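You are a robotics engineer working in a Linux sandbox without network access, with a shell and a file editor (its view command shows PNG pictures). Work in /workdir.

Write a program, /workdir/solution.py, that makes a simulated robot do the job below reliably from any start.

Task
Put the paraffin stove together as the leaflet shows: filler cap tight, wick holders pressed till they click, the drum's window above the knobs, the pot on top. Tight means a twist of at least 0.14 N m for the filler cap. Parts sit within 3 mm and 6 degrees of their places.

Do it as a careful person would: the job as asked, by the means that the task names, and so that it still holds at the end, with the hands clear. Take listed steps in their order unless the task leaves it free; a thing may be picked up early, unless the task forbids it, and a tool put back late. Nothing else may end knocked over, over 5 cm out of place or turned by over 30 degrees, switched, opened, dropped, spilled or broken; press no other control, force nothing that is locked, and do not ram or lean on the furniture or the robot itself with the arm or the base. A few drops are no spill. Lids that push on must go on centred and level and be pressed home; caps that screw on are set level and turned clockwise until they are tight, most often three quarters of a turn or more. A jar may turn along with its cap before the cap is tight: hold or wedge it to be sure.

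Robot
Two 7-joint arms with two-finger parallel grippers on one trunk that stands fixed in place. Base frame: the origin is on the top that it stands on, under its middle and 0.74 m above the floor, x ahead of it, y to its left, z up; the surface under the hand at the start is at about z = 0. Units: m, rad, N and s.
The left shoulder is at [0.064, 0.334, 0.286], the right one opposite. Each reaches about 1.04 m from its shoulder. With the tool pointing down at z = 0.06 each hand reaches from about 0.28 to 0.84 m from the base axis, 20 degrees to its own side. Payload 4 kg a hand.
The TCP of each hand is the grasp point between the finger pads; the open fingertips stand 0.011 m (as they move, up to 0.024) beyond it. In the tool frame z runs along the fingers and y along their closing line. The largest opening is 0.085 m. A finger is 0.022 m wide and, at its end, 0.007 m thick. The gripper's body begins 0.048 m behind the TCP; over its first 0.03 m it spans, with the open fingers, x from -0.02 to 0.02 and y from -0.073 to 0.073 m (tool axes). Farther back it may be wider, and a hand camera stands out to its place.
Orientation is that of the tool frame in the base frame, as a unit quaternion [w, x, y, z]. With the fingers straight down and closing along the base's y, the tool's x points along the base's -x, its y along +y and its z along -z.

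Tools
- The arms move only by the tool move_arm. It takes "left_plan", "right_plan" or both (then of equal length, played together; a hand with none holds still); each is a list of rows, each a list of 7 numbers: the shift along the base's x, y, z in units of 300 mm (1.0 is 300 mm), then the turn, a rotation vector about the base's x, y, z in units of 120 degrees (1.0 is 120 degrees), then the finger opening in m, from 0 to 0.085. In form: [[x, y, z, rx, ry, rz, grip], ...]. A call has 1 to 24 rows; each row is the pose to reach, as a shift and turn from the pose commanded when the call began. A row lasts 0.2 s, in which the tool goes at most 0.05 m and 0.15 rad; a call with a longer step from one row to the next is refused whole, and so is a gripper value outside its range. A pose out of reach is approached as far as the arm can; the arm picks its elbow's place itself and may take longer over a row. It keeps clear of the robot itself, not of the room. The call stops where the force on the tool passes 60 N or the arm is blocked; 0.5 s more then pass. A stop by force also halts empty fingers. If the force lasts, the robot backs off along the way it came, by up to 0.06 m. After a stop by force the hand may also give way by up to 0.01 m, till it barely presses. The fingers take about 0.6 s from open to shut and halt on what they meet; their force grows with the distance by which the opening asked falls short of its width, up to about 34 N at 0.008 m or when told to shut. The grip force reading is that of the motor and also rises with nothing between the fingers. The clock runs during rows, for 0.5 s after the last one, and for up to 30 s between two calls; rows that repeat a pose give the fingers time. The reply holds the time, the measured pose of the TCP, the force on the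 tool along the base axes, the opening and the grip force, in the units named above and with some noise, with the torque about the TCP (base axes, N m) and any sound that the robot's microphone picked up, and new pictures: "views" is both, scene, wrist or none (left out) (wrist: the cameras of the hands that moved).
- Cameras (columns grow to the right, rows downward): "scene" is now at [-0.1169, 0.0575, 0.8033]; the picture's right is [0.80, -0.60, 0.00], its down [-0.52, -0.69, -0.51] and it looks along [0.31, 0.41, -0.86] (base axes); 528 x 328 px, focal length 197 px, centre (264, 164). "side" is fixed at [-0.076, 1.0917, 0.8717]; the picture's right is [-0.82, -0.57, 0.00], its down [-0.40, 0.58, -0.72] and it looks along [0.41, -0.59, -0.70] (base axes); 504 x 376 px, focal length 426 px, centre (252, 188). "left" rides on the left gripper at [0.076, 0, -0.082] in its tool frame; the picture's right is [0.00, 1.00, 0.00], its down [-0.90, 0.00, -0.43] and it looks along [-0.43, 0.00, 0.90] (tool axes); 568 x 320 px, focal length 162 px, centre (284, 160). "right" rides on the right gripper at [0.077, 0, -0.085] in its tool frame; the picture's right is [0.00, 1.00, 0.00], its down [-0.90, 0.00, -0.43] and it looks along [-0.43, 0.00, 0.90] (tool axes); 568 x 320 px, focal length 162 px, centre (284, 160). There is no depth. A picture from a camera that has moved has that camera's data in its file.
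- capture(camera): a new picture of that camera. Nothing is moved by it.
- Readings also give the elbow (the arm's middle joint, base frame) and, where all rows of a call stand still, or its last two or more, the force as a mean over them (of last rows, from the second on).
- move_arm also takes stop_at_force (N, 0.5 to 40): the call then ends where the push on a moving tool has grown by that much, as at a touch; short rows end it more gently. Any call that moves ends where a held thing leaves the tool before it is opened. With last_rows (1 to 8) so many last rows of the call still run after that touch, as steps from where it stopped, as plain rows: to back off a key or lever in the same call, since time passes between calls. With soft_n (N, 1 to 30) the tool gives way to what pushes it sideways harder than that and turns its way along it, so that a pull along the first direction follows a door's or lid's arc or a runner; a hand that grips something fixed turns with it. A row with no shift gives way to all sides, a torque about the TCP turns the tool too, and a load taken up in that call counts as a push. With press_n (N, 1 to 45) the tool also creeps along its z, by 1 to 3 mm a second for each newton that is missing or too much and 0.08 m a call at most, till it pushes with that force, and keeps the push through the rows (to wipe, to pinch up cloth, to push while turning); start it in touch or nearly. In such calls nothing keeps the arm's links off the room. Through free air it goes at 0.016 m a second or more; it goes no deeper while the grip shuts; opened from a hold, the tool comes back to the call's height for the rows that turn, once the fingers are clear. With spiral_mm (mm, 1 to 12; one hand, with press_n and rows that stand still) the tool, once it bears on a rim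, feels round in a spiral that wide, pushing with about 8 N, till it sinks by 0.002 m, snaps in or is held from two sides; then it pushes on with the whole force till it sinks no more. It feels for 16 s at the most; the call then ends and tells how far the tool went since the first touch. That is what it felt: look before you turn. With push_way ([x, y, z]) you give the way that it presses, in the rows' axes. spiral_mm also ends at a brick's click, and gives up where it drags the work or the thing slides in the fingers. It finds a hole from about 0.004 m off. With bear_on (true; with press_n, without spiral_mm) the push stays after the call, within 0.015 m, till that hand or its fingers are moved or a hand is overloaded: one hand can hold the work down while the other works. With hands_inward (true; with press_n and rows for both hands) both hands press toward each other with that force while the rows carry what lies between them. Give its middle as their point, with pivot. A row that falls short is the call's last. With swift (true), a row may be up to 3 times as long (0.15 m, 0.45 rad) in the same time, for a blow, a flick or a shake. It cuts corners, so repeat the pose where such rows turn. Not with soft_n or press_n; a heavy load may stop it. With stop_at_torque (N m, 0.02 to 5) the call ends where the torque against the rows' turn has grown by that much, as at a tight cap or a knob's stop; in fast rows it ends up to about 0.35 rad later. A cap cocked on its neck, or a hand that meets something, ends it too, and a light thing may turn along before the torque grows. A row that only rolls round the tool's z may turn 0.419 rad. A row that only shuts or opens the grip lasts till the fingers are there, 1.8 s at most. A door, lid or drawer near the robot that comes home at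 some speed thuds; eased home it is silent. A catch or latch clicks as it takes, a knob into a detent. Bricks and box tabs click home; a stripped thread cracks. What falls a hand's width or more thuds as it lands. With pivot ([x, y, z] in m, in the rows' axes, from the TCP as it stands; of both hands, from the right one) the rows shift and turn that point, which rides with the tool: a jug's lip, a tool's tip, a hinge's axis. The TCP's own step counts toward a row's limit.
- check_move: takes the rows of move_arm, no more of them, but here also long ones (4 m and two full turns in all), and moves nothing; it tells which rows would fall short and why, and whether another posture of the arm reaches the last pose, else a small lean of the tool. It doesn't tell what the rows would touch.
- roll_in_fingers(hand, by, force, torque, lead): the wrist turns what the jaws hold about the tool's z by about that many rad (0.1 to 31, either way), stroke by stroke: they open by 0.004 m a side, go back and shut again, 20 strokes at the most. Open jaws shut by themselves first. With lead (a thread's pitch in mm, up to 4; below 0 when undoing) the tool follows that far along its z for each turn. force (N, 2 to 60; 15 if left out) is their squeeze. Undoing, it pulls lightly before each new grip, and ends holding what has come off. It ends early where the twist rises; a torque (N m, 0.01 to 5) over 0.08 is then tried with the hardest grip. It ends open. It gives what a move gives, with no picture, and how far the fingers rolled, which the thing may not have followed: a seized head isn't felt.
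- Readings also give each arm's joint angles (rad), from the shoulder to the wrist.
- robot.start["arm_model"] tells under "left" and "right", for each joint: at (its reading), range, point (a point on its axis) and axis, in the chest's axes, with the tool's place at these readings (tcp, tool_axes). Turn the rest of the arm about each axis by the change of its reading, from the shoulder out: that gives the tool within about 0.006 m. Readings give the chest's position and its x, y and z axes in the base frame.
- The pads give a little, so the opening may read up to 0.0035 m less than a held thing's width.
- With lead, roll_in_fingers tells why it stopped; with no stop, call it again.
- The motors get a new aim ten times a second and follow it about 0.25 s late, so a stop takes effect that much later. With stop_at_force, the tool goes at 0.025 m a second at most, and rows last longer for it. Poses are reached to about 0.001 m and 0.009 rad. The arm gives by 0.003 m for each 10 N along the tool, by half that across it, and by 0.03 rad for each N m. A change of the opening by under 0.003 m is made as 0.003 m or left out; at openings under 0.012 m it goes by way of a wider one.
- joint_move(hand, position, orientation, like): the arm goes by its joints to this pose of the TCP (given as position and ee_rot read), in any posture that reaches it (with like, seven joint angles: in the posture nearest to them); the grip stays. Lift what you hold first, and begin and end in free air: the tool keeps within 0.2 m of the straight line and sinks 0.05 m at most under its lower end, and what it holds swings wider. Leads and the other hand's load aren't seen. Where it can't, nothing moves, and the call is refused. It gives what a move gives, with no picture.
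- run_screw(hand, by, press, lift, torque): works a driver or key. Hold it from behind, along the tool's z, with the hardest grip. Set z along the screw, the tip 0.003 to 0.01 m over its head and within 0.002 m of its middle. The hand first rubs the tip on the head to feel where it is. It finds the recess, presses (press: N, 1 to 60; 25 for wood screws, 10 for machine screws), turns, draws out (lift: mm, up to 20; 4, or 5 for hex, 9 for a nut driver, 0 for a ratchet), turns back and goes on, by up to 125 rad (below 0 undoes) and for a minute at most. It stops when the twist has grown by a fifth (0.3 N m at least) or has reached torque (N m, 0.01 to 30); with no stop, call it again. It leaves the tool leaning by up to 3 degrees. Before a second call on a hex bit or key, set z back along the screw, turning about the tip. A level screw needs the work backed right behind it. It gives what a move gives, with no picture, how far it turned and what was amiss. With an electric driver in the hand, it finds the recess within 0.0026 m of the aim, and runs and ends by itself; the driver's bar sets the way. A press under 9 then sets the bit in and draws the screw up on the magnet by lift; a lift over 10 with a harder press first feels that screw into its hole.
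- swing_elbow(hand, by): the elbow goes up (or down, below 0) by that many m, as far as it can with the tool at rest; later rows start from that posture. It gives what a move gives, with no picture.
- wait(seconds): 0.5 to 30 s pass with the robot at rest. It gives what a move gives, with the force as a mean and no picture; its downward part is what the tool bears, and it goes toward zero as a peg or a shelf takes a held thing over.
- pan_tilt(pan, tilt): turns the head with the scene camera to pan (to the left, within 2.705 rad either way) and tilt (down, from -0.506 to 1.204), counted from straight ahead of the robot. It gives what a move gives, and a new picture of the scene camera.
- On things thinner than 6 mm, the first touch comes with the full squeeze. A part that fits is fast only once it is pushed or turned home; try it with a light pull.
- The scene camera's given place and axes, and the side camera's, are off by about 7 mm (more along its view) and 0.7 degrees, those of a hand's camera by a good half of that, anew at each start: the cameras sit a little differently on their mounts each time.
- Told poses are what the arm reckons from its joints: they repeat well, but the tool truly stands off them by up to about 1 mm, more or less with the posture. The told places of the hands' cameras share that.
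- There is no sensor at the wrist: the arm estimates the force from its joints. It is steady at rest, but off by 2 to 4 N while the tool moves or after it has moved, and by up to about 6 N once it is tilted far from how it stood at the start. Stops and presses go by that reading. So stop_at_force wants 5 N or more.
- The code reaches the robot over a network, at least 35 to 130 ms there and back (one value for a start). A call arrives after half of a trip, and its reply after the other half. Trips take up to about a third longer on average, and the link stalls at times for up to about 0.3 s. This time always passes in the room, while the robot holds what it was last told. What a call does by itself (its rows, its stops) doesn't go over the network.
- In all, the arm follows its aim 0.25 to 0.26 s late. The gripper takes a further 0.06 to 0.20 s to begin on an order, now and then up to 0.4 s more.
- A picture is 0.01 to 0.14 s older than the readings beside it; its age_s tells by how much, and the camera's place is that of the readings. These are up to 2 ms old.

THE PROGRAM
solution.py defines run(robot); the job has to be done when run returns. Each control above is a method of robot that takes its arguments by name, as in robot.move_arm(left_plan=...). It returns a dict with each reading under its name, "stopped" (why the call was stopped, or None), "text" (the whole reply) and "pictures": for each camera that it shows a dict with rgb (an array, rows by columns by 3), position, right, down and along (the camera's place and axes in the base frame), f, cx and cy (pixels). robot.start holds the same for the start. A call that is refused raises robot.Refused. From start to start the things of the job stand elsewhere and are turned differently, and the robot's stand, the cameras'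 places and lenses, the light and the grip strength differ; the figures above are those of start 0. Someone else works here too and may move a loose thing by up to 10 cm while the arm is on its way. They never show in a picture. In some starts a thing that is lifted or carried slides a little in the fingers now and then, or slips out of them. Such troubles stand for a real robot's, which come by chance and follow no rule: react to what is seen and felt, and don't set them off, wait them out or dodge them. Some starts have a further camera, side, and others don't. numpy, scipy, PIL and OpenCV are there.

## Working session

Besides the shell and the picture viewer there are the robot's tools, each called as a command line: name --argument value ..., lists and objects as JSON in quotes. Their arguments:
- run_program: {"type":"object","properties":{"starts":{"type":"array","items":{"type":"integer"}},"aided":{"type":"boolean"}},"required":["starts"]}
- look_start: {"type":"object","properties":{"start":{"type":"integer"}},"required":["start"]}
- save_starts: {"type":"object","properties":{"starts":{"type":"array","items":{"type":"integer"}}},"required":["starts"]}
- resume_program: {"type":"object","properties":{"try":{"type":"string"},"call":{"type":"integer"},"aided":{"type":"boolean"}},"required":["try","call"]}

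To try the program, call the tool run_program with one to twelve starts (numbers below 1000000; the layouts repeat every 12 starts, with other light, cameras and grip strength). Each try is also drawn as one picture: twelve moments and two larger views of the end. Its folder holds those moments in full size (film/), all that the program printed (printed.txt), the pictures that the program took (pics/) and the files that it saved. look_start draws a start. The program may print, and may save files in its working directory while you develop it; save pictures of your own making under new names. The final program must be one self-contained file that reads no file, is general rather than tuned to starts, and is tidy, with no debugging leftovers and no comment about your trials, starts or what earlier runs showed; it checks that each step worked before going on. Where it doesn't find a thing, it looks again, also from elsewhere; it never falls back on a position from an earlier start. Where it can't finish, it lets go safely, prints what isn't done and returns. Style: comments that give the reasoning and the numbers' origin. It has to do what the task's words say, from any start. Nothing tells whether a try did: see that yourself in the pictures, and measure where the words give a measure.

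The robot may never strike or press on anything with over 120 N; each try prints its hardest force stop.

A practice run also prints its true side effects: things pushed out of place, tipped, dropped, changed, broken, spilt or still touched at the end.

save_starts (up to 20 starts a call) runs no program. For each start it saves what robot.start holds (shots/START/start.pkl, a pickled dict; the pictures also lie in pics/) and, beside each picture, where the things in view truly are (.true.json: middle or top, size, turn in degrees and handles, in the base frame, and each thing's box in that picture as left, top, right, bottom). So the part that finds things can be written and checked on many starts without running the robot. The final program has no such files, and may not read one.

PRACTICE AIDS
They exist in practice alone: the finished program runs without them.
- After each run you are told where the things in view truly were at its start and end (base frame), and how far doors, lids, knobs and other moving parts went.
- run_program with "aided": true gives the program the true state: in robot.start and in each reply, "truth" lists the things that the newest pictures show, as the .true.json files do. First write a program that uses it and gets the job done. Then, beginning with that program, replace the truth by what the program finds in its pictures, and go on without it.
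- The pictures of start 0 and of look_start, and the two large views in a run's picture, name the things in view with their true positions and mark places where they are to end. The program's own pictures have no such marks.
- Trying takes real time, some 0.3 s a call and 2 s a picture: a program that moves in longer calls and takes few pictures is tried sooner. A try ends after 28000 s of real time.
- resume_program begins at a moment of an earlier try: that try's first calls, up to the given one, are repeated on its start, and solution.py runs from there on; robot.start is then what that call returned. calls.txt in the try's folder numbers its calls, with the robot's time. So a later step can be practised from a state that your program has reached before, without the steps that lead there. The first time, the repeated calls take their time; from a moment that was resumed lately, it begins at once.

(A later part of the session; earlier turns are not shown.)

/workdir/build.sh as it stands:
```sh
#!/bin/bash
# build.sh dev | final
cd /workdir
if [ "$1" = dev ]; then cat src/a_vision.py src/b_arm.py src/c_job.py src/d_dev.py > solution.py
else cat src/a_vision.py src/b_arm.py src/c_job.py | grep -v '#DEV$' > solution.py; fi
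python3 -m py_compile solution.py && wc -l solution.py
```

```bash
cd /workdir && cat src/c_job.py
```

```text
# ---------------------------------------------------------------- the job

class Grip:
    """How a part is taken and seated.

    The grasp point lies `height` over its foot, `aside` of its axis and `lead` beyond the TCP.
    The fingers read `width` on it and come with `opening`.  Its foot meets what it goes on
    at the height `entry` over the table, and is home at `seat`.
    """

    def __init__(self, height, lead, width, opening, entry, seat, aside=0.0):
        self.height, self.lead, self.width, self.opening = height, lead, width, opening
        self.entry, self.seat, self.aside = entry, seat, aside

    def poses(self, leans):
        """Tool poses in the part's frame, by (side and lean, yaw), and each row's lean."""
        rows = [(side, lean) for side in {self.aside, -self.aside} for lean in rad(leans)]
        return np.array([[pose(self.height * UP) @ facing(yaw, lean) @ pose((0, side, -self.lead)) for yaw in YAWS]
                         for side, lean in rows]), np.array(rows)[:, 1]


GRIPS = {
    "wick holder": Grip(0.022, 0.011, 0.031, 0.055, 0.078, 0.050),
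    "filler cap": Grip(0.013, 0.0175, 0.0324, 0.054, 0.072, 0.067),     # it then screws down by 0.005
    "flame cap": Grip(0.040, 0.006, 0.0404, 0.064, 0.086, 0.055),
    "drum": Grip(0.095, 0.010, 0.004, 0.030, 0.0605, 0.050, aside=0.068),       # pinched by its wall
    "grate": Grip(0.014, 0.0125, 0.053, 0.072, 0.160, 0.151),     # by two opposite gaps between its spokes
    "pot": Grip(0.084, 0.010, 0.053, 0.085, 0.173, 0.173),
}
LEANS = [0, -10, -20, -30, -40, 10, 20]
HOVER = 0.065
STEPS = ([("wick holder", tube) for tube in TUBES] + [("filler cap", NECK)] + [("flame cap", tube) for tube in TUBES]
         + [(kind, np.zeros(3)) for kind in ("drum", "grate", "pot")])


class Job:
    def __init__(self, robot):
        self.robot = robot
        self.hands = [Hand(robot, name) for name in ("left", "right")]
        self.room = Room(self.hands)
        self.things = self.room.things
        self.tank, self.hand, self.done = None, None, []

    # ------------------------------------------------ looking

    def park(self, hand):
        """Out to its own side and over everything on the table."""
        azimuth = -hand.side * rad(60)
        place = hand.shoulder * [1, 1, 0] + 0.33 * radial(azimuth) + 0.36 * UP
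        if norm(hand.pose[:3, 3] - place) > 0.02:
            self.room.go(hand, pose(place) @ facing(azimuth + np.pi, 0), OPEN)

    def use(self, hand):
        if self.hand not in (None, hand):
            self.park(self.hand)
        self.hand = hand
        if not hand.calibrated:
            self.calibrate(hand)

    def look(self, target, distance, **wishes):
        """A view of the target from the working hand, by the best pose that the arm gets to."""
        for _ in range(3):
            cost, T = self.room.lookout(self.hand, target, distance, **wishes)
            log("look", np.round(target, 3), distance, round(float(cost), 1), quiet=cost < 6)  #DEV
            if cost > 40:
                break
            try:
                self.room.go(self.hand, T, OPEN)
                return self.hand.view()
            except Trouble:
                self.room.failures.append((self.hand.name, T))
        raise Trouble("the hand can't get to where it would see")

    def head_view(self, pan):
        return View(self.hands[0].call("pan_tilt", pan=float(pan), tilt=1.0)["pictures"]["scene"])

    def calibrate(self, hand):
        """Finds how the camera really sits on the hand; it is told only to about 0.01 m.

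        The tank stands still while the hand turns and sinks over it, so only one
        mount makes all views agree.  If they can't agree, the tank was moved.
        """
        tank, told = self.tank, hand.mount
        marks = np.vstack([0.06 * radial(rad([0, 90, 180, 270])), NECK, [[0, 0, 0.03]]]) + 0.05 * UP
        marks[-1, 2] = top = max(t.place[2] + t.shape.height for t in riders(tank, self.things))
        seen = []

        def misses(x):
            hand.mount, tank.pose = told @ pose(x[:3], x[3:6]), upright((x[6], x[7], 0), x[8])
            return np.hstack([(v.project(apply(tank.pose, marks)) - pixels).ravel() for v, pixels in seen] + [30 * x[:6]])

        for distance, twist in [(0.30, 0.0), (0.28, 1.7), (0.17, 1.7), (0.17, -1.7), (0.28, -1.7)] * 3:
            view = self.look(apply(tank.pose, np.array([0.025, 0, top - 0.02])), distance, twist=twist)
            if not find(tank, self.things, [view], tank.place, 0.2, sink=0.01):
                log("calibrate: tank not found"); show(view, [tank], self.things, "nocal")  #DEV
                continue
            fit(tank, self.things, [view], [0.004, 0.004, 0.01, 0.02, 0.02, 0.02])
            seen.append((view, view.project(apply(tank.pose, marks))))
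            while True:
                result = least_squares(misses, np.r_[np.zeros(6), tank.place[:2], yaw_of(tank.pose)])
                log("calibrate", len(seen), np.round(np.abs(result.fun).max(), 2), np.round(result.x, 4))  #DEV
                if np.abs(misses(result.x)).max() < 2.5 or len(seen) == 1:
                    break
                seen.pop(0)
            if len(seen) == 5:
                views = [v for v, _ in seen]
                fit(tank, self.things, views, [0.004, 0.004, 0, 0, 0, 0.02], hand)
                log("mount", np.round(hand.mount[:3, 3], 4), round(support([tank], self.things, views), 2))  #DEV
                hand.calibrated = True
                self.room.carve(views)
                return
        raise Trouble("the tank does not show clearly, or does not stand still")

    def spot_parts(self, views, near, reach):
        """Adds the parts still unknown that show within reach of a place; large ones first."""
        for kind in ("drum", "grate", "pot", "wick holder", "flame cap", "filler cap"):
            while sum(t.kind == kind for t in self.things) < sum(k == kind for k, _ in STEPS):
                part = Thing(kind, upright(near))
                if not find(part, self.things + [part], views, near, reach):
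                    break
                self.things.append(part)
                log("found", kind, np.round(part.place, 3), round(support([part], self.things, views), 2))  #DEV
        self.room.carve(views)

    def survey(self):
        """Finds the tank with the head, then the parts with a hand: on the trays, else round the tank."""
        views = [View(p, next((h for h in self.hands if h.name == name), None))
                 for name, p in self.robot.start["pictures"].items()]
        self.room.carve(views)
        for hand in self.hands:
            self.park(hand)
        views += [self.head_view(pan) for pan in (-0.7, 0.7)]
        if not len(colour_peaks("teal", 0.05, 0.18, views, 1)):
            views += [self.head_view(pan) for pan in (1.5, 0, -1.5)]
        self.room.carve(views)
        for place in colour_peaks("teal", 0.05, 0.18, views, 3):
            self.tank = Thing("tank", upright(place * [1, 1, 0]))
            self.things[:] = [self.tank]
            try:
                self.use(min(self.hands, key=lambda h: self.room.lookout(h, place, 0.3)[0]
                             + norm(h.shoulder - place)))
                break
            except Trouble as trouble:
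                print("At a teal patch:", trouble)
        else:
            raise Trouble("the tank was not found")
        spots = list(colour_peaks("tray", 0.0, 0.28, views, 2))
        log("trays", np.round(spots, 2))  #DEV
        for spot in spots + list(apply(self.tank.pose, 0.35 * radial(rad([0, 180, 60, 120, 240, 300])))):
            if len(self.things) <= len(STEPS):
                try:
                    self.spot_parts([self.look(spot, 0.3, twist=twist) for twist in (-0.9, 0.9)], spot, 0.27)
                except Trouble as trouble:
                    print("While looking for the parts:", trouble)
        show_map(self)  #DEV

    def track(self, thing, view):
        """Measures a standing thing anew, and whatever else the view shows to have been moved."""
        for other in sorted(self.things, key=lambda t: t is not thing):
            if other.parent is not None:
                continue
            before = other.pose
            if other is not thing:
                middle = apply(other.pose, other.shape.height * UP + 0.02 * radial(rad([0, 120, 240])))
                if norm(view.eye - other.place) > 0.3 or not view.shows(middle, self.things).all():
                    continue
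                if plausible(other, self.things, [view], 0.3):
                    continue
            settle(other, self.things, [view], rad(4))
            if not plausible(other, self.things, [view]):
                if other is thing: show(view, riders(other, self.things), self.things, "lost")  #DEV
                other.pose = before
                # A loose thing is moved by 0.1 m at most.
                if not find(other, self.things, [view], other.place, 0.13) and other is thing:
                    return False
            if other is thing or norm(other.pose - before) > 1e-9: log("track", other.kind, np.round(other.place, 4), "moved", np.round(1000 * (other.place - before[:3, 3]), 1), round(support(riders(other, self.things), self.things, [view]), 2), truth_error(other))  #DEV
        show(view, [t for t in self.things if t is thing or t.parent is not None], self.things, thing.kind)  #DEV
        return True

    def seek(self, thing):
        """Looks for a thing that is not where it was: from over that place, then from round it."""
        place = thing.place * [1, 1, 0]
        for offset in [np.zeros(3)] + list(0.17 * radial(rad(np.arange(0, 360, 60)))):
            try:
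                views = [self.look(place + offset, 0.3, twist=twist) for twist in (-0.9, 0.9)]
            except Trouble:
                continue
            if find(thing, self.things, views[1:] if thing is self.tank else views, place + offset, 0.25):
                return
        raise Trouble(f"the {thing.kind} was not found")

    def find_window(self, drum, first_side):
        """Looks at the drum's wall from one side after another till the window shows."""
        for side in first_side + rad([0, 70, -70, 140, -140]):
            try:
                view = self.look(drum.place + 0.06 * UP, 0.24, way=unit(-radial(side) - UP))
            except Trouble:
                continue
            if drum.parent is None:
                self.track(drum, view)
            if read_window(drum, self.things, [view]):
                show(view, [drum], self.things, "window"); log("window", round(np.degrees(yaw_of(drum.pose)), 1), truth_error(drum))  #DEV
                return view
        raise Trouble("the drum's window was not seen")

    def check_hold(self, view):
        """Measures how the held part sits in the fingers, since it may sag or slide."""
        part = self.hand.held
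        kept = part.local
        options = [(support([part], self.things, [view]) + 0.05, kept)]     # a change has to earn its place
        for wide in (False, True):
            if wide:
                if max(score for score, _ in options) > 0.7:
                    break
                part.local = kept
                frame = self.hand.pose @ pose(GRIPS[part.kind].lead * UP)
                moves = grid(span(0.009, 0.0015), [0], span(0.012, 0.0015), [0], span(0.3, 0.05), [0])
                search(part, self.things, [view], moves, frame)
            fit(part, self.things, [view], [0.003] * 3 + [0.06, 0.06, 0.02 * (part.kind in PERIOD)])
            options.append((support([part], self.things, [view]) - 0.08 * wide, part.local))
        part.local = max(options, key=lambda option: option[0])[1]
        log("hold", [round(float(s), 2) for s, _ in options], np.round(1000 * (part.local - kept)[:3, 3], 1), np.round(np.degrees(turn_of(part.local @ inv(kept))), 1), truth_error(part))  #DEV

    # ------------------------------------------------ taking

    def seat(self, kind, where):
        """The pose in which a part is home, centred on what it goes over."""
        local = pose(where + GRIPS[kind].seat * UP)
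        under = {"flame cap": "wick holder", "grate": "drum", "pot": "grate"}.get(kind)
        for rider in self.done:
            if rider.kind == under and norm(rider.local[:2, 3] - where[:2]) < 0.01:
                # Nothing centres the pot: it goes midway between the grate's middle and the tank's.
                local[:2, 3] = rider.local[:2, 3] / (2 if kind == "pot" else 1)
        return self.tank.pose @ local

    def plan(self, part, seat):
        """The cheapest (cost, hand, tool pose in the part's frame) to take a part and put it on its seat."""
        grip, period = GRIPS[part.kind], PERIOD.get(part.kind, rad(10))
        grasps, leans = grip.poses(LEANS)
        barred = 1e3 * (np.abs(wrap(YAWS[:, None] - YAWS, period)) > 0.01)      # the turn that the part may get
        if part.kind == "grate":
            barred += 1e3 * (np.abs(wrap(YAWS, period)) > 0.01)
        options = []
        for hand in self.hands:
            take, put = part.pose @ grasps, seat @ grasps
            cost = (self.room.cost(hand, take, grip.opening, HOVER)[:, :, None]
                    + self.room.cost(hand, put, grip.width + 0.012, HOVER + 0.02, skip=part)[:, None, :]
                    + 0.15 * np.abs(hand.posture(take)[3][:, :, None] - hand.posture(put)[3][:, None, :])
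                    + (leans[:, None, None] / rad(18)) ** 2 + barred + 1.5 * (hand is not self.hand))
            row, yaw, _ = np.unravel_index(cost.argmin(), cost.shape)
            options.append((cost.min(), hand, grasps[row, yaw]))
            log("  plan", part.kind, hand.name, round(float(cost.min()), 1), "lean", round(np.degrees(leans[row])), "twist", np.round([hand.posture(take[row, yaw])[3], hand.posture(put[row, _])[3]], 1), quiet=True)  #DEV
        return min(options, key=lambda option: option[0])

    def approach(self, part, where):
        """Brings a hand over the part, once that is seen to stand still; returns the grasp."""
        grasp = planned_at = None
        for _ in range(8):
            if grasp is None or norm(part.place - planned_at) > 0.01:
                cost, hand, grasp = self.plan(part, self.seat(part.kind, where))
                log("plan", part.kind, hand.name, round(float(cost), 1), "lean", round(np.degrees(np.arccos(-grasp[2, 2]))))  #DEV
                if cost > 45:
                    raise Trouble(f"neither hand can take the {part.kind} to its place")
                self.use(hand)
                planned_at = part.place
                self.room.go(hand, raised(part.pose @ grasp, HOVER), GRIPS[part.kind].opening)
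            else:
                hand.shift(raised(part.pose @ grasp, HOVER))
            before = part.place
            if not self.track(part, hand.view()):
                self.seek(part)
                grasp = None
            if norm(part.place - before) > 0.012 and part.kind == "drum":
                self.find_window(part, yaw_of(part.pose) - np.pi / 2)
                grasp = None
            if grasp is not None and norm(part.place - before) < 0.0025:
                return grasp
        raise Trouble(f"the {part.kind} does not stand still")

    def take(self, part, where):
        grip = GRIPS[part.kind]
        grasp = self.approach(part, where)
        hand, goal = self.hand, part.pose @ grasp
        try:
            if not hand.reaches(goal):
                raise Trouble(f"the arm can't get down to the {part.kind}")
            hand.move(line(hand.pose, raised(goal, 0.035)))
            if hand.lower(goal) > 0.003 and hand.lower(goal) > 0.003:
                raise Trouble(f"the fingers met something on their way to the {part.kind}")
            hand.grip(0.0)
            if abs(hand.gap - grip.width) > min(0.004, grip.width / 2):
                raise Trouble(f"the fingers shut to {hand.gap:.4f} m, which is not the {part.kind}'s width")
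        except Trouble:
            self.room.failures.append((hand.name, goal))
            hand.grip(grip.opening)
            hand.shift(raised(hand.pose, HOVER))
            raise
        # The fingers centre the part; it still stands level, so two numbers fix it in the hand.
        view = hand.view()
        fit(part, self.things, [view], [0.002, 0.002, 0, 0, 0, 0.02 * (part.kind in PERIOD)])
        show(view, [part], self.things, "shut"); log("shut", hand.gap, round(support([part], self.things, [view]), 2), truth_error(part))  #DEV
        part.attach(hand)
        hand.held = part
        hand.move(line(hand.pose, raised(hand.pose, HOVER), 0.025))

    # ------------------------------------------------ seating

    def aim(self, part, where):
        """Carries the held part to just over its seat; returns the tool pose at which it is home."""
        hand, grip = self.hand, GRIPS[part.kind]
        top = max(t.place[2] + t.shape.height for t in riders(self.tank, self.things))
        high = (grip.entry + 0.04 if part.kind == "filler cap" else top + 0.03) - grip.seat
        low = grip.entry + 0.006 - grip.seat
        turns = np.array([upright((0, 0, 0), a) for a in np.arange(0, 6.28, PERIOD.get(part.kind, rad(10)))])
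        turn, height = None, high
        for _ in range(10):
            goals = self.seat(part.kind, where) @ turns @ inv(part.local)
            if turn is None:
                cost = (self.room.cost(hand, goals, grip.width + 0.012, high)
                        + 0.15 * np.abs(hand.posture(goals)[3] - hand.twist()))
                turn = cost.argmin()
                log("put", round(float(cost.min()), 1), "twist", round(float(hand.posture(goals[turn])[3]), 1))  #DEV
                if cost.min() > 30:
                    raise Trouble(f"the {part.kind} can't be seated as it is held")
                self.room.go(hand, raised(goals[turn], high))
            else:
                hand.shift(raised(goals[turn], height))
            view = hand.view()
            self.check_hold(view)
            if not self.track(self.tank, view):
                hand.shift(raised(goals[turn], high + 0.08))
                if not self.track(self.tank, hand.view()):
                    raise Trouble("the tank is not where it was")
                turn, height = None, high
                continue
            goal = self.seat(part.kind, where) @ turns[turn] @ inv(part.local)
            change = norm(apply(goal, part.local[:3, 3]) - apply(goals[turn], part.local[:3, 3]))
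            if change > 0.004:      # something moved: rise, and wait till it stands still
                if height == low:
                    hand.shift(raised(hand.pose, high - low))
                turn, height = (None if change > 0.015 else turn), high
            elif height == high:
                height = low
                if not hand.reaches(goal):
                    self.room.failures.append((hand.name, goal))
                    turn, height = None, high
            else:
                if norm((goal - hand.pose)[:2, 3]) > 0.0006:
                    hand.shift(raised(goal, low))
                return goal
        raise Trouble(f"the {part.kind} could not be brought over its seat")

    def click_home(self):
        """Presses a held wick holder, harder each time, till it clicks; that takes a little over 20 N."""
        hand = self.hand
        for force in (28, 34, 42):
            hand.move([hand.pose], rest=14, press_n=force, push_way=[0, 0, -1])
            if "snap" in str(hand.reply.get("heard")):
                return True
        return False

    def put(self, part, where, feel):
        """Seats the held part and lets go; with `feel` it feels round for the way in if it meets a rim."""
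        hand, grip = self.hand, GRIPS[part.kind]
        goal = self.aim(part, where)
        # A holder is in once it is 4 mm down its tube; the rest go all the way by themselves.
        allowed = grip.entry - grip.seat - 0.004 if part.kind == "wick holder" else 0.003
        left = hand.lower(raised(goal, -0.008)) - 0.008
        if left > allowed:
            left = hand.lower(raised(goal, -0.008)) - 0.008
        if left > allowed and feel and part.kind != "pot":
            hand.move([hand.pose], press_n=12, push_way=[0, 0, -1], spiral_mm=4)
            left = hand.pose[2, 3] - goal[2, 3]
        log("down", part.kind, "left %.1f" % (1000 * left), "off", np.round(1000 * (hand.pose - goal)[:2, 3], 1))  #DEV
        clicked = part.kind != "wick holder" or left <= allowed and self.click_home()
        if left > allowed or not clicked:
            hand.shift(raised(hand.pose, grip.entry - grip.seat + 0.02))
            raise Trouble(f"the {part.kind} did not go home")
        self.let_go()
        part.pose = upright([*part.place[:2], grip.seat], yaw_of(part.pose))
        part.attach(self.tank)

    def let_go(self):
        hand = self.hand
        part, hand.held = hand.held, None
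        part.attach(None)
        hand.grip(min(GRIPS[part.kind].width + 0.016, OPEN))
        hand.shift(raised(hand.pose, HOVER))

    def inspect(self, part, where):
        """Measures a part on the stove; it has to be well within the task's 3 mm and 6 degrees."""
        view = self.find_window(part, yaw_of(self.tank.pose) - np.pi / 2) if part.kind == "drum" else self.hand.view()
        part.attach(None)
        fit(self.tank, self.things, [view], [0.002, 0.002, 0, 0, 0, 0.01])
        fit(part, self.things, [view], [0.002] * 3 + [0.02, 0.02, 0.02 * (part.kind in PERIOD)])
        off = inv(self.seat(part.kind, where)) @ part.pose
        turned = abs(wrap(yaw_of(off), PERIOD[part.kind])) if part.kind in PERIOD else 0
        log("inspect", part.kind, np.round(1000 * off[:3, 3], 1), "tilt %.1f turn %.1f" % (np.degrees(tilt_of(off)), np.degrees(turned)), round(support([part], self.things, [view]), 2), truth_error(part))  #DEV
        show(view, [part] + riders(self.tank, self.things), self.things, "inspect")  #DEV
        if not plausible(part, self.things, [view], 0.35):
            raise Trouble(f"the {part.kind} is not seen on its seat")
        if norm(off[:2, 3]) > 0.0026 or abs(off[2, 3]) > 0.004 or max(tilt_of(off), turned) > rad(4):
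            raise Trouble(f"the {part.kind} sits {1000 * norm(off[:3, 3]):.1f} mm off its seat")
        part.pose = upright([*part.place[:2], GRIPS[part.kind].seat], yaw_of(part.pose))
        fit(part, self.things, [view], [0.002, 0.002, 0, 0, 0, 0.02 * (part.kind in PERIOD)])
        part.attach(self.tank)

    def plan_stroke(self, cap):
        """The hand, its pose in the cap's frame and the clockwise turn of the best screwing stroke."""
        grasps, leans = GRIPS[cap.kind].poses(LEANS)
        options = []
        for hand in self.hands:
            cost = self.room.cost(hand, cap.pose @ grasps, 0.048, HOVER)
            for steps in (3, 6, 9, 12):
                worst = np.max([np.roll(cost, k, axis=1) for k in range(steps + 1)], axis=0)
                total = worst + (leans[:, None] / rad(15)) ** 2 + 24 / steps + 1.5 * (hand is not self.hand)
                row, yaw = np.unravel_index(total.argmin(), total.shape)
                options.append((total.min(), hand, grasps[row, yaw], steps * YAWS[1]))
        cost, hand, grasp, sweep = min(options, key=lambda option: option[0])
        log("stroke", hand.name, round(float(cost), 1), "lean", round(np.degrees(np.arccos(-grasp[2, 2]))), round(np.degrees(sweep)))  #DEV
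        if cost > 40:
            raise Trouble("neither hand can turn the filler cap")
        return hand, grasp, sweep

    def tighten(self, cap):
        hand, grasp, sweep = self.plan_stroke(cap)
        self.use(hand)
        self.room.go(hand, raised(cap.pose @ grasp, HOVER), 0.05)
        self.track(self.tank, hand.view())
        turned = 0.0
        for stroke in range(int(rad(1080) / sweep)):
            axis = raised(cap.pose, -min(0.005, 0.002 * turned / (2 * np.pi)))
            arc = [axis @ upright((0, 0, -0.002 * a / (2 * np.pi)), -a) @ grasp for a in sweep * np.r_[0, eased(sweep / 0.12)]]
            if stroke == 0:
                hand.shift(raised(arc[0], 0.02))
            hand.shift(arc[0])
            hand.grip(0.0)
            t0 = hand.torque
            stopped = hand.move(arc[1:], stop_at_torque=0.3)
            t1 = hand.torque
            ws = []
            for _ in range(3):
                hand.read(hand.call("wait", seconds=0.5)); ws.append(hand.torque)
            log("  turn", stopped and stopped[:60], t0, t1, ws, hand.reply[hand.name + "_contact_force"])
            done = -yaw_of(hand.pose @ inv(arc[0]))
            turned += done
            hand.grip(0.048)
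            ws = [hand.torque]
            for _ in range(2):
                hand.read(hand.call("wait", seconds=0.5)); ws.append(hand.torque)
            back = [axis @ upright((0, 0, 0), -a) @ grasp for a in done * (1 - eased(done / 0.12))]
            hand.move(back)
            view = hand.view()
            fit(self.tank, self.things, [view], [0.002, 0.002, 0, 0, 0, 0.01])
            log("  open", ws, "turned", round(np.degrees(turned)), truth_error(cap), truth_error(self.tank))
            if stopped and turned > 10 and stroke and last: break
            last = stopped
        cap.pose = upright([*cap.place[:2], 0.062])
        hand.shift(raised(hand.pose, HOVER))

    # ------------------------------------------------ the whole

    def mount(self, kind, where):
        free = [t for t in self.things if t.kind == kind and t not in self.done]
        if not free:
            raise Trouble(f"no {kind} was found")
        part = min(free, key=lambda t: self.plan(t, self.seat(kind, where))[0])
        if kind == "drum":
            self.use(self.plan(part, self.seat(kind, where))[1])
            away = self.hand.shoulder - part.place
            self.find_window(part, np.arctan2(away[1], away[0]))
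        for attempt in range(5):
            try:
                if not self.hand.held:
                    self.take(part, where)
                self.put(part, where, feel=attempt > 0)
                self.inspect(part, where)
                break
            except Trouble as trouble:
                print(f"Trying again: {trouble}.")
                show(self.hand.view(), [part], self.things, "trouble"); log("  ", truth_error(part))  #DEV
        else:
            raise Trouble(f"the {kind} could not be seated")
        if kind == "filler cap":
            self.tighten(part)
        self.done.append(part)
        self.room.failures.clear()


def run(robot):
    robot = Spy(robot)  #DEV
    job = Job(robot)
    try:
        job.survey()
        for kind, where in STEPS:
            job.mount(kind, where)
        print("The stove is together.")
    except Trouble as trouble:
        print(f"Stopped: {trouble}. Not done:", ", ".join(kind for kind, _ in STEPS[len(job.done):]))
    for hand in job.hands:
        job.park(hand)
    dev_end(job)  #DEV
```

```bash
cd /workdir && cat src/d_dev.py
```

```text
# ---------------------------------------------------------------- DEV ONLY
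import pickle, time, os
DEV = dict(t=0, truth=[], n=0, ims=[], t0=time.time(), calls=0)
np.set_printoptions(suppress=True, linewidth=200, legacy="1.25")
def log(*a, quiet=False):
    s = "%6.1f c%d " % (DEV["t"], DEV["calls"]) + " ".join(map(str, a))
    open("log.txt", "a").write(("~" if quiet else " ") + s + "\n")
class Spy:
    def __init__(s, r): s.r, s.start, s.Refused = r, r.start, r.Refused
    def __getattr__(s, name):
        def f(**k):
            DEV["calls"] += 1
            rep = getattr(s.r, name)(**k)
            DEV["t"] = rep.get("time", DEV["t"])
            if rep.get("truth"): DEV["truth"] = rep["truth"]
            if rep.get("heard"): log("HEARD", rep["heard"])
            if name == "check_move" and "in reach" not in rep["text"]: log("CHECK", rep["text"][:300].replace("\n", "; "))
            return rep
        return f
def log_move(h, goal, options):
    r = h.reply; e = 1000 * (h.pose - goal)[:3, 3]
    odd = bool(r["stopped"]) and "stop_at_force" not in options or (not options and norm(e) > 3)
    log("move", h.name[0], np.round(h.pose[:3, 3], 3), "err", np.round(e, 1), "F", r[h.name + "_contact_force"], "gap", h.gap, "q", np.round(h.joints, 1), "tw %.1f" % h.posture(h.pose)[3], options or "", (r["stopped"] or "")[:150], quiet=not odd)
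def truth_error(t):
    c = apply(t.pose, np.array([0.034, -0.0066, 0.039]) if t.kind == "tank" else t.shape.height / 2 * UP)
    L = [x for x in DEV["truth"] if x["name"].endswith(t.kind)]
    if not L: return ""
    x = min(L, key=lambda x: norm(c - x["centre"]))
    return "TRUE d%s yaw %.1f tilt %s z %s" % (np.round(1000 * (c - x["centre"]), 1), np.degrees(wrap(yaw_of(t.pose) - rad(x["yaw"]), PERIOD.get(t.kind, 1e-9))), x["tilt"], x["foot_top_z"][0])
def show(view, group, things, tag):
    DEV["n"] += 1; s = 2
    im = cv2.resize(np.clip(255 * (view.rgb / 255) ** 0.85, 0, 255).astype(np.uint8)[:, :, ::-1], None, fx=s, fy=s, interpolation=cv2.INTER_CUBIC)
    e = Edges(view, group, things, spacing=3)
    if len(e.points):
        o, g = e.match(2.5)
        for u, a, b in zip(e.pixels, o, g):
            cv2.circle(im, tuple(np.round(((u + 0.5) * s - 0.5) * 16).astype(int)), 12, (0, 0, 255) if abs(a) < 0.9 and b > 7 else (255, 0, 255), -1, cv2.LINE_AA, 4)
    os.makedirs("o", exist_ok=True)
    name = "o/%03d_%s" % (DEV["n"], tag.replace(" ", ""))
    cv2.imwrite(name + ".jpg", im); log("pic", name, quiet=True)
    pickle.dump(dict(rgb=view.rgb.astype(np.float16), f=view.f, centre=view.centre, base=view.base, mount=view.hand.mount, open=view.open > 0.5, gap=view.hand.gap,
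        things=[(t.kind, t.pose, "hand" if isinstance(t.parent, Hand) else t.parent and "tank", t in group) for t in things], truth=DEV["truth"]), open(name + ".pkl", "wb"))
def show_map(job):
    h = job.room.heights; im = cv2.applyColorMap((h / 0.3 * 255).astype(np.uint8), cv2.COLORMAP_VIRIDIS); im = cv2.resize(im, None, fx=3, fy=3, interpolation=0)
    for t in job.things:
        for x, y, _, r, _, _ in t.shape.solids:
            p = (apply(t.pose, np.array([x, y, 0])) - job.room.CORNER) / 0.01 * 3; cv2.circle(im, (int(p[1]), int(p[0])), int(r * 300), (0, 0, 255), 1)
    cv2.imwrite("map.png", im[::-1, ::-1])
def dev_end(job):
    log("END real %.0f s, cpu %.0f s" % (time.time() - DEV["t0"], time.process_time()))
```

```bash
cd /workdir && ./build.sh dev
```

```text
1470 solution.py
```

run_program --starts '[1]' --aided true

```text
start 1: the program ran to its end; ended at 129 s after 43 calls; force stops 0; side effects: none; picture: runs/010_start1/film.png
truly, at the start (base frame, m): stove tank middle [0.307, 0.464, 0.039], turned -95.0 degrees; flame cap middle [0.301, 0.219, 0.034], turned -89.0 degrees; flame cap middle [0.302, 0.149, 0.034], turned -89.0 degrees; flame cap middle [0.303, 0.079, 0.034], turned -89.0 degrees; stove drum middle [0.392, 0.842, 0.061], turned -33.0 degrees; pot grate middle [0.268, 0.723, 0.017], turned -83.0 degrees; stone dizi pot middle [0.403, 0.108, 0.06], turned -89.0 degrees; wick holder middle [0.226, 0.218, 0.024], turned -89.0 degrees; wick holder middle [0.227, 0.148, 0.024], turned -89.0 degrees; wick holder middle [0.228, 0.078, 0.024], turned -89.0 degrees; filler cap middle [0.264, 0.021, 0.017], turned -89.0 degrees; stove leaflet middle [0.66, 0.4, 0.133], turned -91.0 degrees; right stove tray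 middle [0.358, 0.126, 0.007], turned -89.0 degrees; left stove tray middle [0.351, 0.785, 0.007], turned -83.0 degrees; yellow t-shirt middle [0.201, -0.159, 0.033], its own corners (two of the hem, then the upper outer ends) [[0.137, -0.154, 0.001], [0.175, -0.164, 0.001], [0.226, -0.252, 0.001], [0.151, -0.08, 0.001]], the middle of its top edge [0.298, -0.175, 0.002], 22% lying open
truly, at the end (base frame, m): stove tank middle [0.307, 0.464, 0.039], turned -95.0 degrees; flame cap middle [0.301, 0.219, 0.034], turned -89.0 degrees; flame cap middle [0.302, 0.149, 0.034], turned -89.0 degrees; flame cap middle [0.303, 0.079, 0.034], turned -89.0 degrees; stove drum middle [0.392, 0.842, 0.061], turned -33.0 degrees; pot grate middle [0.268, 0.723, 0.017], turned -83.0 degrees; stone dizi pot middle [0.403, 0.108, 0.06], turned -89.0 degrees; wick holder middle [0.226, 0.218, 0.024], turned -89.0 degrees; wick holder middle [0.227, 0.148, 0.024], turned -89.0 degrees; wick holder middle [0.228, 0.078, 0.024], turned -89.0 degrees; filler cap middle [0.264, 0.021, 0.017], turned -89.0 degrees; folded red t-shirt middle [0.151, -0.54, 0.01], turned -91.0 degrees; left stove tray middle [0.351, 0.785, 0.007], turned -83.0 degrees
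At a teal patch: the tank does not show clearly, or does not stand still
Stopped: the tank was not found. Not done: wick holder, wick holder, wick holder, filler cap, flame cap, flame cap, flame cap, drum, grate, pot
```

```bash
cd /workdir/runs/010_start1 && cat log.txt | cut -c1-230; ls o
```

```text
~   0.0 c0 route left 0.3 (0.32, 0, 0.04, 0.0, -2.09)
~   6.3 c1 move l [0.223 0.621 0.36 ] err [-0.9  0.   0.3] F [2.7, -1.7, -0.3] gap 0.0851 q [-0.7  0.   0.4  1.6 -0.   1.5  0. ] tw -0.0  
~   6.3 c1 route right 0.0 (0, 0, 0.05, 0.0, -4.19)
~  11.7 c2 move r [ 0.281 -0.389  0.353] err [0.2 0.3 0.3] F [-0.2, 2.2, -1.3] gap 0.0851 q [ 0.4 -0.2  0.5  1.9  0.1  1.5  0.5] tw 0.7  
~  15.1 c3 move r [ 0.229 -0.62   0.36 ] err [-0.1 -0.4 -0.4] F [-0.8, 2.4, 0.6] gap 0.0851 q [-0.1  0.   1.   1.7 -0.   1.4  0.1] tw 0.0  
~  19.0 c5 look [0.315 0.44  0.058] 0.3 0.9
~  19.0 c5 route left 0.3 (0.32, 0, 0.03, 0.0, -0.87)
~  23.9 c6 move l [0.31  0.438 0.275] err [ 0.7 -0.1 -0.5] F [0.1, 0.4, 1.8] gap 0.0851 q [-0.4  0.1  0.   1.9  0.   1.3  0.2] tw -0.2  
   23.9 c7 calibrate: tank not found
~  23.9 c7 pic o/001_nocal
~  23.9 c7 look [0.315 0.44  0.058] 0.28 0.5
~  23.9 c7 route left 0.8 (0.32, 0, 0.032, 0.0, 1.74)
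~  30.3 c8 move l [0.343 0.367 0.321] err [0.2 0.9 0.6] F [-0.2, 0.7, 0.3] gap 0.0851 q [-0.2  0.  -0.3  1.8  0.2  1.4 -2. ] tw 2.0  
~  31.9 c9 move l [0.342 0.366 0.24 ] err [-0.6 -0.6 -0.5] F [0.5, 1.0, 0.4] gap 0.0851 q [-0.2  0.1 -0.3  2.   0.2  1.1 -2.1] tw 2.1  
   31.9 c10 calibrate: tank not found
~  31.9 c10 pic o/002_nocal
   31.9 c10 look [0.315 0.44  0.058] 0.17 12.5
~  31.9 c10 route left 1.7 (0.32, 0, 0.027, 0.0, -0.35)
~  37.0 c11 move l [0.316 0.368 0.131] err [ 0.1 -0.3  0.5] F [0.5, 1.0, 0.4] gap 0.0851 q [-0.2  0.2 -0.3  2.4  0.4  0.6 -2. ] tw 1.9  
   37.0 c12 calibrate: tank not found
~  37.0 c12 pic o/003_nocal
   37.0 c12 look [0.315 0.44  0.058] 0.17 18.3
~  37.0 c12 route left 3.0 (0.32, 1, 0.023, 0.0, -2.1)
~  44.5 c13 move l [0.313 0.417 0.32 ] err [ 0.3 -0.1 -0.3] F [1.9, -0.1, 0.0] gap 0.0851 q [-0.3  0.1  0.   1.7  0.   1.6  0.1] tw -0.1  
~  48.5 c14 move l [0.307 0.444 0.159] err [-0.3  0.7  0.2] F [-0.2, 2.2, 0.9] gap 0.0851 q [-0.2  0.4 -0.1  2.   0.4  1.2  0.4] tw -0.4  
   48.5 c15 calibrate 1 0.27 [-0.      0.0036 -0.0025  0.0089 -0.0012 -0.0018  0.3185  0.4979  0.1813]
~  48.5 c15 look [0.343 0.502 0.058] 0.28 3.3
~  48.5 c15 route left 1.4 (0.32, 0, 0.032, 0.0, -0.0)
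~  52.9 c16 move l [0.361 0.491 0.251] err [ 0.1  0.  -0.6] F [-0.2, 1.6, 0.7] gap 0.0851 q [-0.3  0.3 -0.1  1.7  0.3  1.4  0.7] tw -0.7  
   52.9 c17 calibrate: tank not found
~  52.9 c17 pic o/004_nocal
~  52.9 c17 look [0.343 0.502 0.058] 0.3 1.2
~  52.9 c17 route left 0.0 (0, 0, 0.032, 0.0, 0.35)
~  56.1 c18 move l [0.336 0.503 0.272] err [-0.1  0.3  0.2] F [2.6, -0.2, -0.8] gap 0.0851 q [-0.5  0.2  0.   1.8  0.1  1.3  0.6] tw -0.6  
   56.1 c19 calibrate: tank not found
~  56.1 c19 pic o/005_nocal
~  56.1 c19 look [0.343 0.502 0.058] 0.28 0.4
~  56.1 c19 route left 0.3 (0.28, 0, 0.031, 0.0, 2.27)
~  63.0 c20 move l [0.382 0.435 0.28 ] err [ 0.2 -0.9  0.2] F [0.3, 1.1, 0.6] gap 0.0851 q [-0.1  0.1  0.1  1.8  0.2  1.3 -1.9] tw 2.0  
~  64.8 c21 move l [0.383 0.436 0.236] err [-0.4  0.7 -0.3] F [0.9, 0.7, 1.1] gap 0.0851 q [-0.1  0.2  0.1  1.9  0.2  1.1 -2. ] tw 2.0  
   64.8 c22 calibrate: tank not found
~  64.8 c22 pic o/006_nocal
~  64.8 c22 look [0.343 0.502 0.058] 0.17 3.5
~  64.8 c22 route left 0.3 (0.17, 0, 0.031, 0.0, 0.17)
~  69.1 c23 move l [0.389 0.449 0.128] err [ 0.1 -0.1  0.7] F [0.6, 0.6, 1.4] gap 0.0851 q [-0.1  0.4  0.1  2.   0.2  0.8 -2.2] tw 2.2  
   69.1 c24 calibrate 2 1.41 [ 0.006   0.0018 -0.0025 -0.0043 -0.0229  0.0063  0.3172  0.4965  0.1453]
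   69.1 c24 look [0.342 0.5   0.058] 0.17 10.7
~  69.1 c24 route left 3.5 (0.24, 0, 0.018, 0.4, -2.1)
~  75.3 c25 move l [0.362 0.488 0.24 ] err [ 0.2  0.  -0.4] F [1.5, -0.5, 0.2] gap 0.0851 q [-0.6  0.5 -0.1  1.6 -0.1  1.5 -0.2] tw 0.2  
~  78.7 c26 move l [0.35  0.503 0.156] err [ 0.  -0.4 -0.1] F [1.5, 2.0, 0.9] gap 0.0851 q [-0.5  0.8 -0.1  1.5  0.2  1.6  0.1] tw -0.2  
   78.7 c27 calibrate: tank not found
~  78.7 c27 pic o/007_nocal
~  78.7 c27 look [0.342 0.5   0.058] 0.28 3.4
~  78.7 c27 route left 3.1 (0.24, 0, 0.02, 1.2, -1.23)
~  85.5 c28 move l [0.337 0.509 0.253] err [-0.1  0.2  0.2] F [1.7, 0.9, -0.7] gap 0.0851 q [-0.8  0.1 -0.4  1.9  0.3  1.1  1.3] tw -1.4  
   85.5 c29 calibrate: tank not found
~  85.5 c29 pic o/008_nocal
~  85.5 c29 look [0.342 0.5   0.058] 0.3 1.3
~  85.5 c29 route left 0.2 (0.28, 0, 0.032, 0.0, 0.87)
~  90.6 c30 move l [0.337 0.5   0.272] err [ 0.2 -0.1 -0.1] F [0.8, 1.2, 1.3] gap 0.0851 q [-0.7  0.2 -0.3  1.8  0.2  1.3  0.5] tw -0.6  
   90.6 c31 calibrate: tank not found
~  90.6 c31 pic o/009_nocal
~  90.6 c31 look [0.342 0.5   0.058] 0.28 0.4
~  90.6 c31 route left 0.3 (0.28, 0, 0.031, 0.0, 2.27)
~  97.2 c32 move l [0.379 0.436 0.28 ] err [-0.4  0.4  0. ] F [0.4, 1.5, -0.6] gap 0.0851 q [-0.4  0.1 -0.3  1.8  0.2  1.3 -2. ] tw 1.9  
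~  99.0 c33 move l [0.38  0.434 0.237] err [ 0.1 -0.1 -0.4] F [0.1, 0.4, 0.9] gap 0.0851 q [-0.4  0.2 -0.3  1.9  0.2  1.1 -2.1] tw 2.0  
   99.0 c34 calibrate: tank not found
~  99.0 c34 pic o/010_nocal
~  99.0 c34 look [0.342 0.5   0.058] 0.17 5.5
~  99.0 c34 route left 0.6 (0.24, 0, 0.031, 0.0, 0.18)
~ 103.2 c35 move l [0.376 0.455 0.139] err [-0.2 -0.3  0.3] F [1.2, 0.3, 1.2] gap 0.0851 q [-0.5  0.3 -0.2  2.1  0.1  0.7 -2. ] tw 1.9  
  103.2 c36 calibrate: tank not found
~ 103.2 c36 pic o/011_nocal
  103.2 c36 look [0.342 0.5   0.058] 0.17 10.7
  103.2 c36 route left 6.4 (0.28, 0, 0.027, 4.7, -2.1)
~ 110.6 c37 move l [0.359 0.489 0.28 ] err [0.6 0.4 0.2] F [1.9, -0.2, 0.0] gap 0.0851 q [-0.8  0.5 -0.3  1.5 -0.   1.7 -0.3] tw 0.2  
~ 114.2 c38 move l [0.349 0.504 0.156] err [-0.6 -0.1  0.1] F [0.2, 1.1, 2.2] gap 0.0851 q [-0.6  0.8 -0.4  1.5  0.3  1.6 -0. ] tw -0.2  
  114.2 c39 calibrate: tank not found
~ 114.2 c39 pic o/012_nocal
~ 114.2 c39 look [0.342 0.5   0.058] 0.28 3.4
~ 114.2 c39 route left 3.1 (0.24, 0, 0.02, 1.2, -1.22)
~ 121.0 c40 move l [0.337 0.51  0.252] err [0.1 0.5 0. ] F [1.2, 0.2, -1.1] gap 0.0851 q [-1.1  0.2 -0.8  1.9  0.3  1.1  1.2] tw -1.4  
  121.0 c41 calibrate: tank not found
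~ 121.0 c41 pic o/013_nocal
~ 121.0 c41 route left 0.4 (0.32, 0, 0.031, 0.0, 2.1)
~ 127.6 c42 move l [0.23  0.614 0.358] err [ 0.3 -0.5  0.3] F [3.0, -1.6, -0.8] gap 0.0851 q [-1.3  0.1 -0.3  1.6  0.   1.5  0.1] tw -0.1  
~ 128.8 c43 move l [0.224 0.622 0.36 ] err [ 0.1  0.4 -0.2] F [3.0, -1.4, -0.3] gap 0.0851 q [-1.3  0.1 -0.3  1.6  0.   1.5 -0. ] tw -0.0  
  128.8 c43 END real 77 s, cpu 22 s
001_nocal.jpg
001_nocal.pkl
002_nocal.jpg
002_nocal.pkl
003_nocal.jpg
003_nocal.pkl
004_nocal.jpg
004_nocal.pkl
005_nocal.jpg
005_nocal.pkl
006_nocal.jpg
006_nocal.pkl
007_nocal.jpg
007_nocal.pkl
008_nocal.jpg
008_nocal.pkl
009_nocal.jpg
009_nocal.pkl
010_nocal.jpg
010_nocal.pkl
011_nocal.jpg
011_nocal.pkl
012_nocal.jpg
012_nocal.pkl
013_nocal.jpg
013_nocal.pkl
```

```bash
cd /workdir && python3 mont.py /tmp/m.png 2 0.7 runs/010_start1/o/00[1-4]*.jpg; cat dv.py; cat mont.py
```

```text
"dev helpers for the vision module"
import pickle,glob,sys
exec(open('/workdir/src/a_vision.py').read())
from mont import mont
class H:
    def __init__(s,mount): s.mount=mount; s.calibrated=True
def rd_pose(rd,h):
    q=rd[h+'_ee_rot'];T=np.eye(4);T[:3,:3]=Rotation.from_quat(q[1:]+q[:1]).as_matrix();T[:3,3]=rd[h+'_position'];return T
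def loadv(pat,hand):
    out=[]
    for f in sorted(glob.glob(pat)):
        d=pickle.load(open(f,'rb'));h='left' if '_left_' in f else 'right'
        hand.pose=rd_pose(d['read'],h);hand.gap=d['read'][h+'_finger_gap']
        if hand.mount is None: hand.mount=inv(hand.pose)@told_pose(d['pic'])
        v=View(d['pic'],hand);v.name=f;v.raw=d['pic']['rgb'];out.append(v)
    return out
def draw(view,group,things,size=400,mask=False,text=''):
    e=Edges(view,group,things)
    if len(e.points)==0 : return np.zeros((size,size,3),np.uint8)
    lo,hi=e.pixels.min(0),e.pixels.max(0);c=(lo+hi)/2;half=max((hi-lo).max()/2*1.15+6,20);s=size/2/half
    M=np.array([[s,0,size/2-s*c[0]],[0,s,size/2-s*c[1]]])
    src=np.clip(255*(view.rgb/255)**0.8,0,255)
    if mask: src=src+(1-view.open[...,None])*np.array([0,0,70])
    im=np.ascontiguousarray(np.clip(cv2.warpAffine(src,M,(size,size),flags=cv2.INTER_CUBIC),0,255).astype(np.uint8)[:,:,::-1])
    o,g=e.match(2.5)
    for u,a,b in zip(e.pixels,o,g):
        p=M@np.r_[u,1];cv2.circle(im,tuple(np.round(p*16).astype(int)),16,(0,0,255) if abs(a)<0.9 and b>7 else (255,0,255),-1,cv2.LINE_AA,4)
    cv2.putText(im,text,(3,14),0,0.45,(0,255,255),1)
    return im
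import sys,cv2,numpy as np
def mont(files,out,cols=2,scale=1.0,crop=None,labels=True):
    ims=[]
    for f in files:
        im=cv2.imread(f) if isinstance(f,str) else f
        if im is None: im=np.zeros((10,10,3),np.uint8)
        if crop: im=im[crop[1]:crop[3],crop[0]:crop[2]]
        im=cv2.resize(im,None,fx=scale,fy=scale,interpolation=cv2.INTER_CUBIC)
        if labels and isinstance(f,str): cv2.putText(im,f[-28:],(3,14),0,0.45,(0,255,255),1)
        ims.append(im)
    h=max(i.shape[0] for i in ims); w=max(i.shape[1] for i in ims)
    rows=(len(ims)+cols-1)//cols
    M=np.zeros((rows*h,cols*w,3),np.uint8)
    for k,i in enumerate(ims):
        M[k//cols*h:k//cols*h+i.shape[0],k%cols*w:k%cols*w+i.shape[1]]=i
    cv2.imwrite(out,M)
if __name__=='__main__':
    out,cols,scale=sys.argv[1],int(sys.argv[2]),float(sys.argv[3])
    fs=sys.argv[4:];crop=None
    if ',' in fs[0]: crop=[int(x) for x in fs[0].split(',')]; fs=fs[1:]
    mont(fs,out,cols,scale,crop)
```

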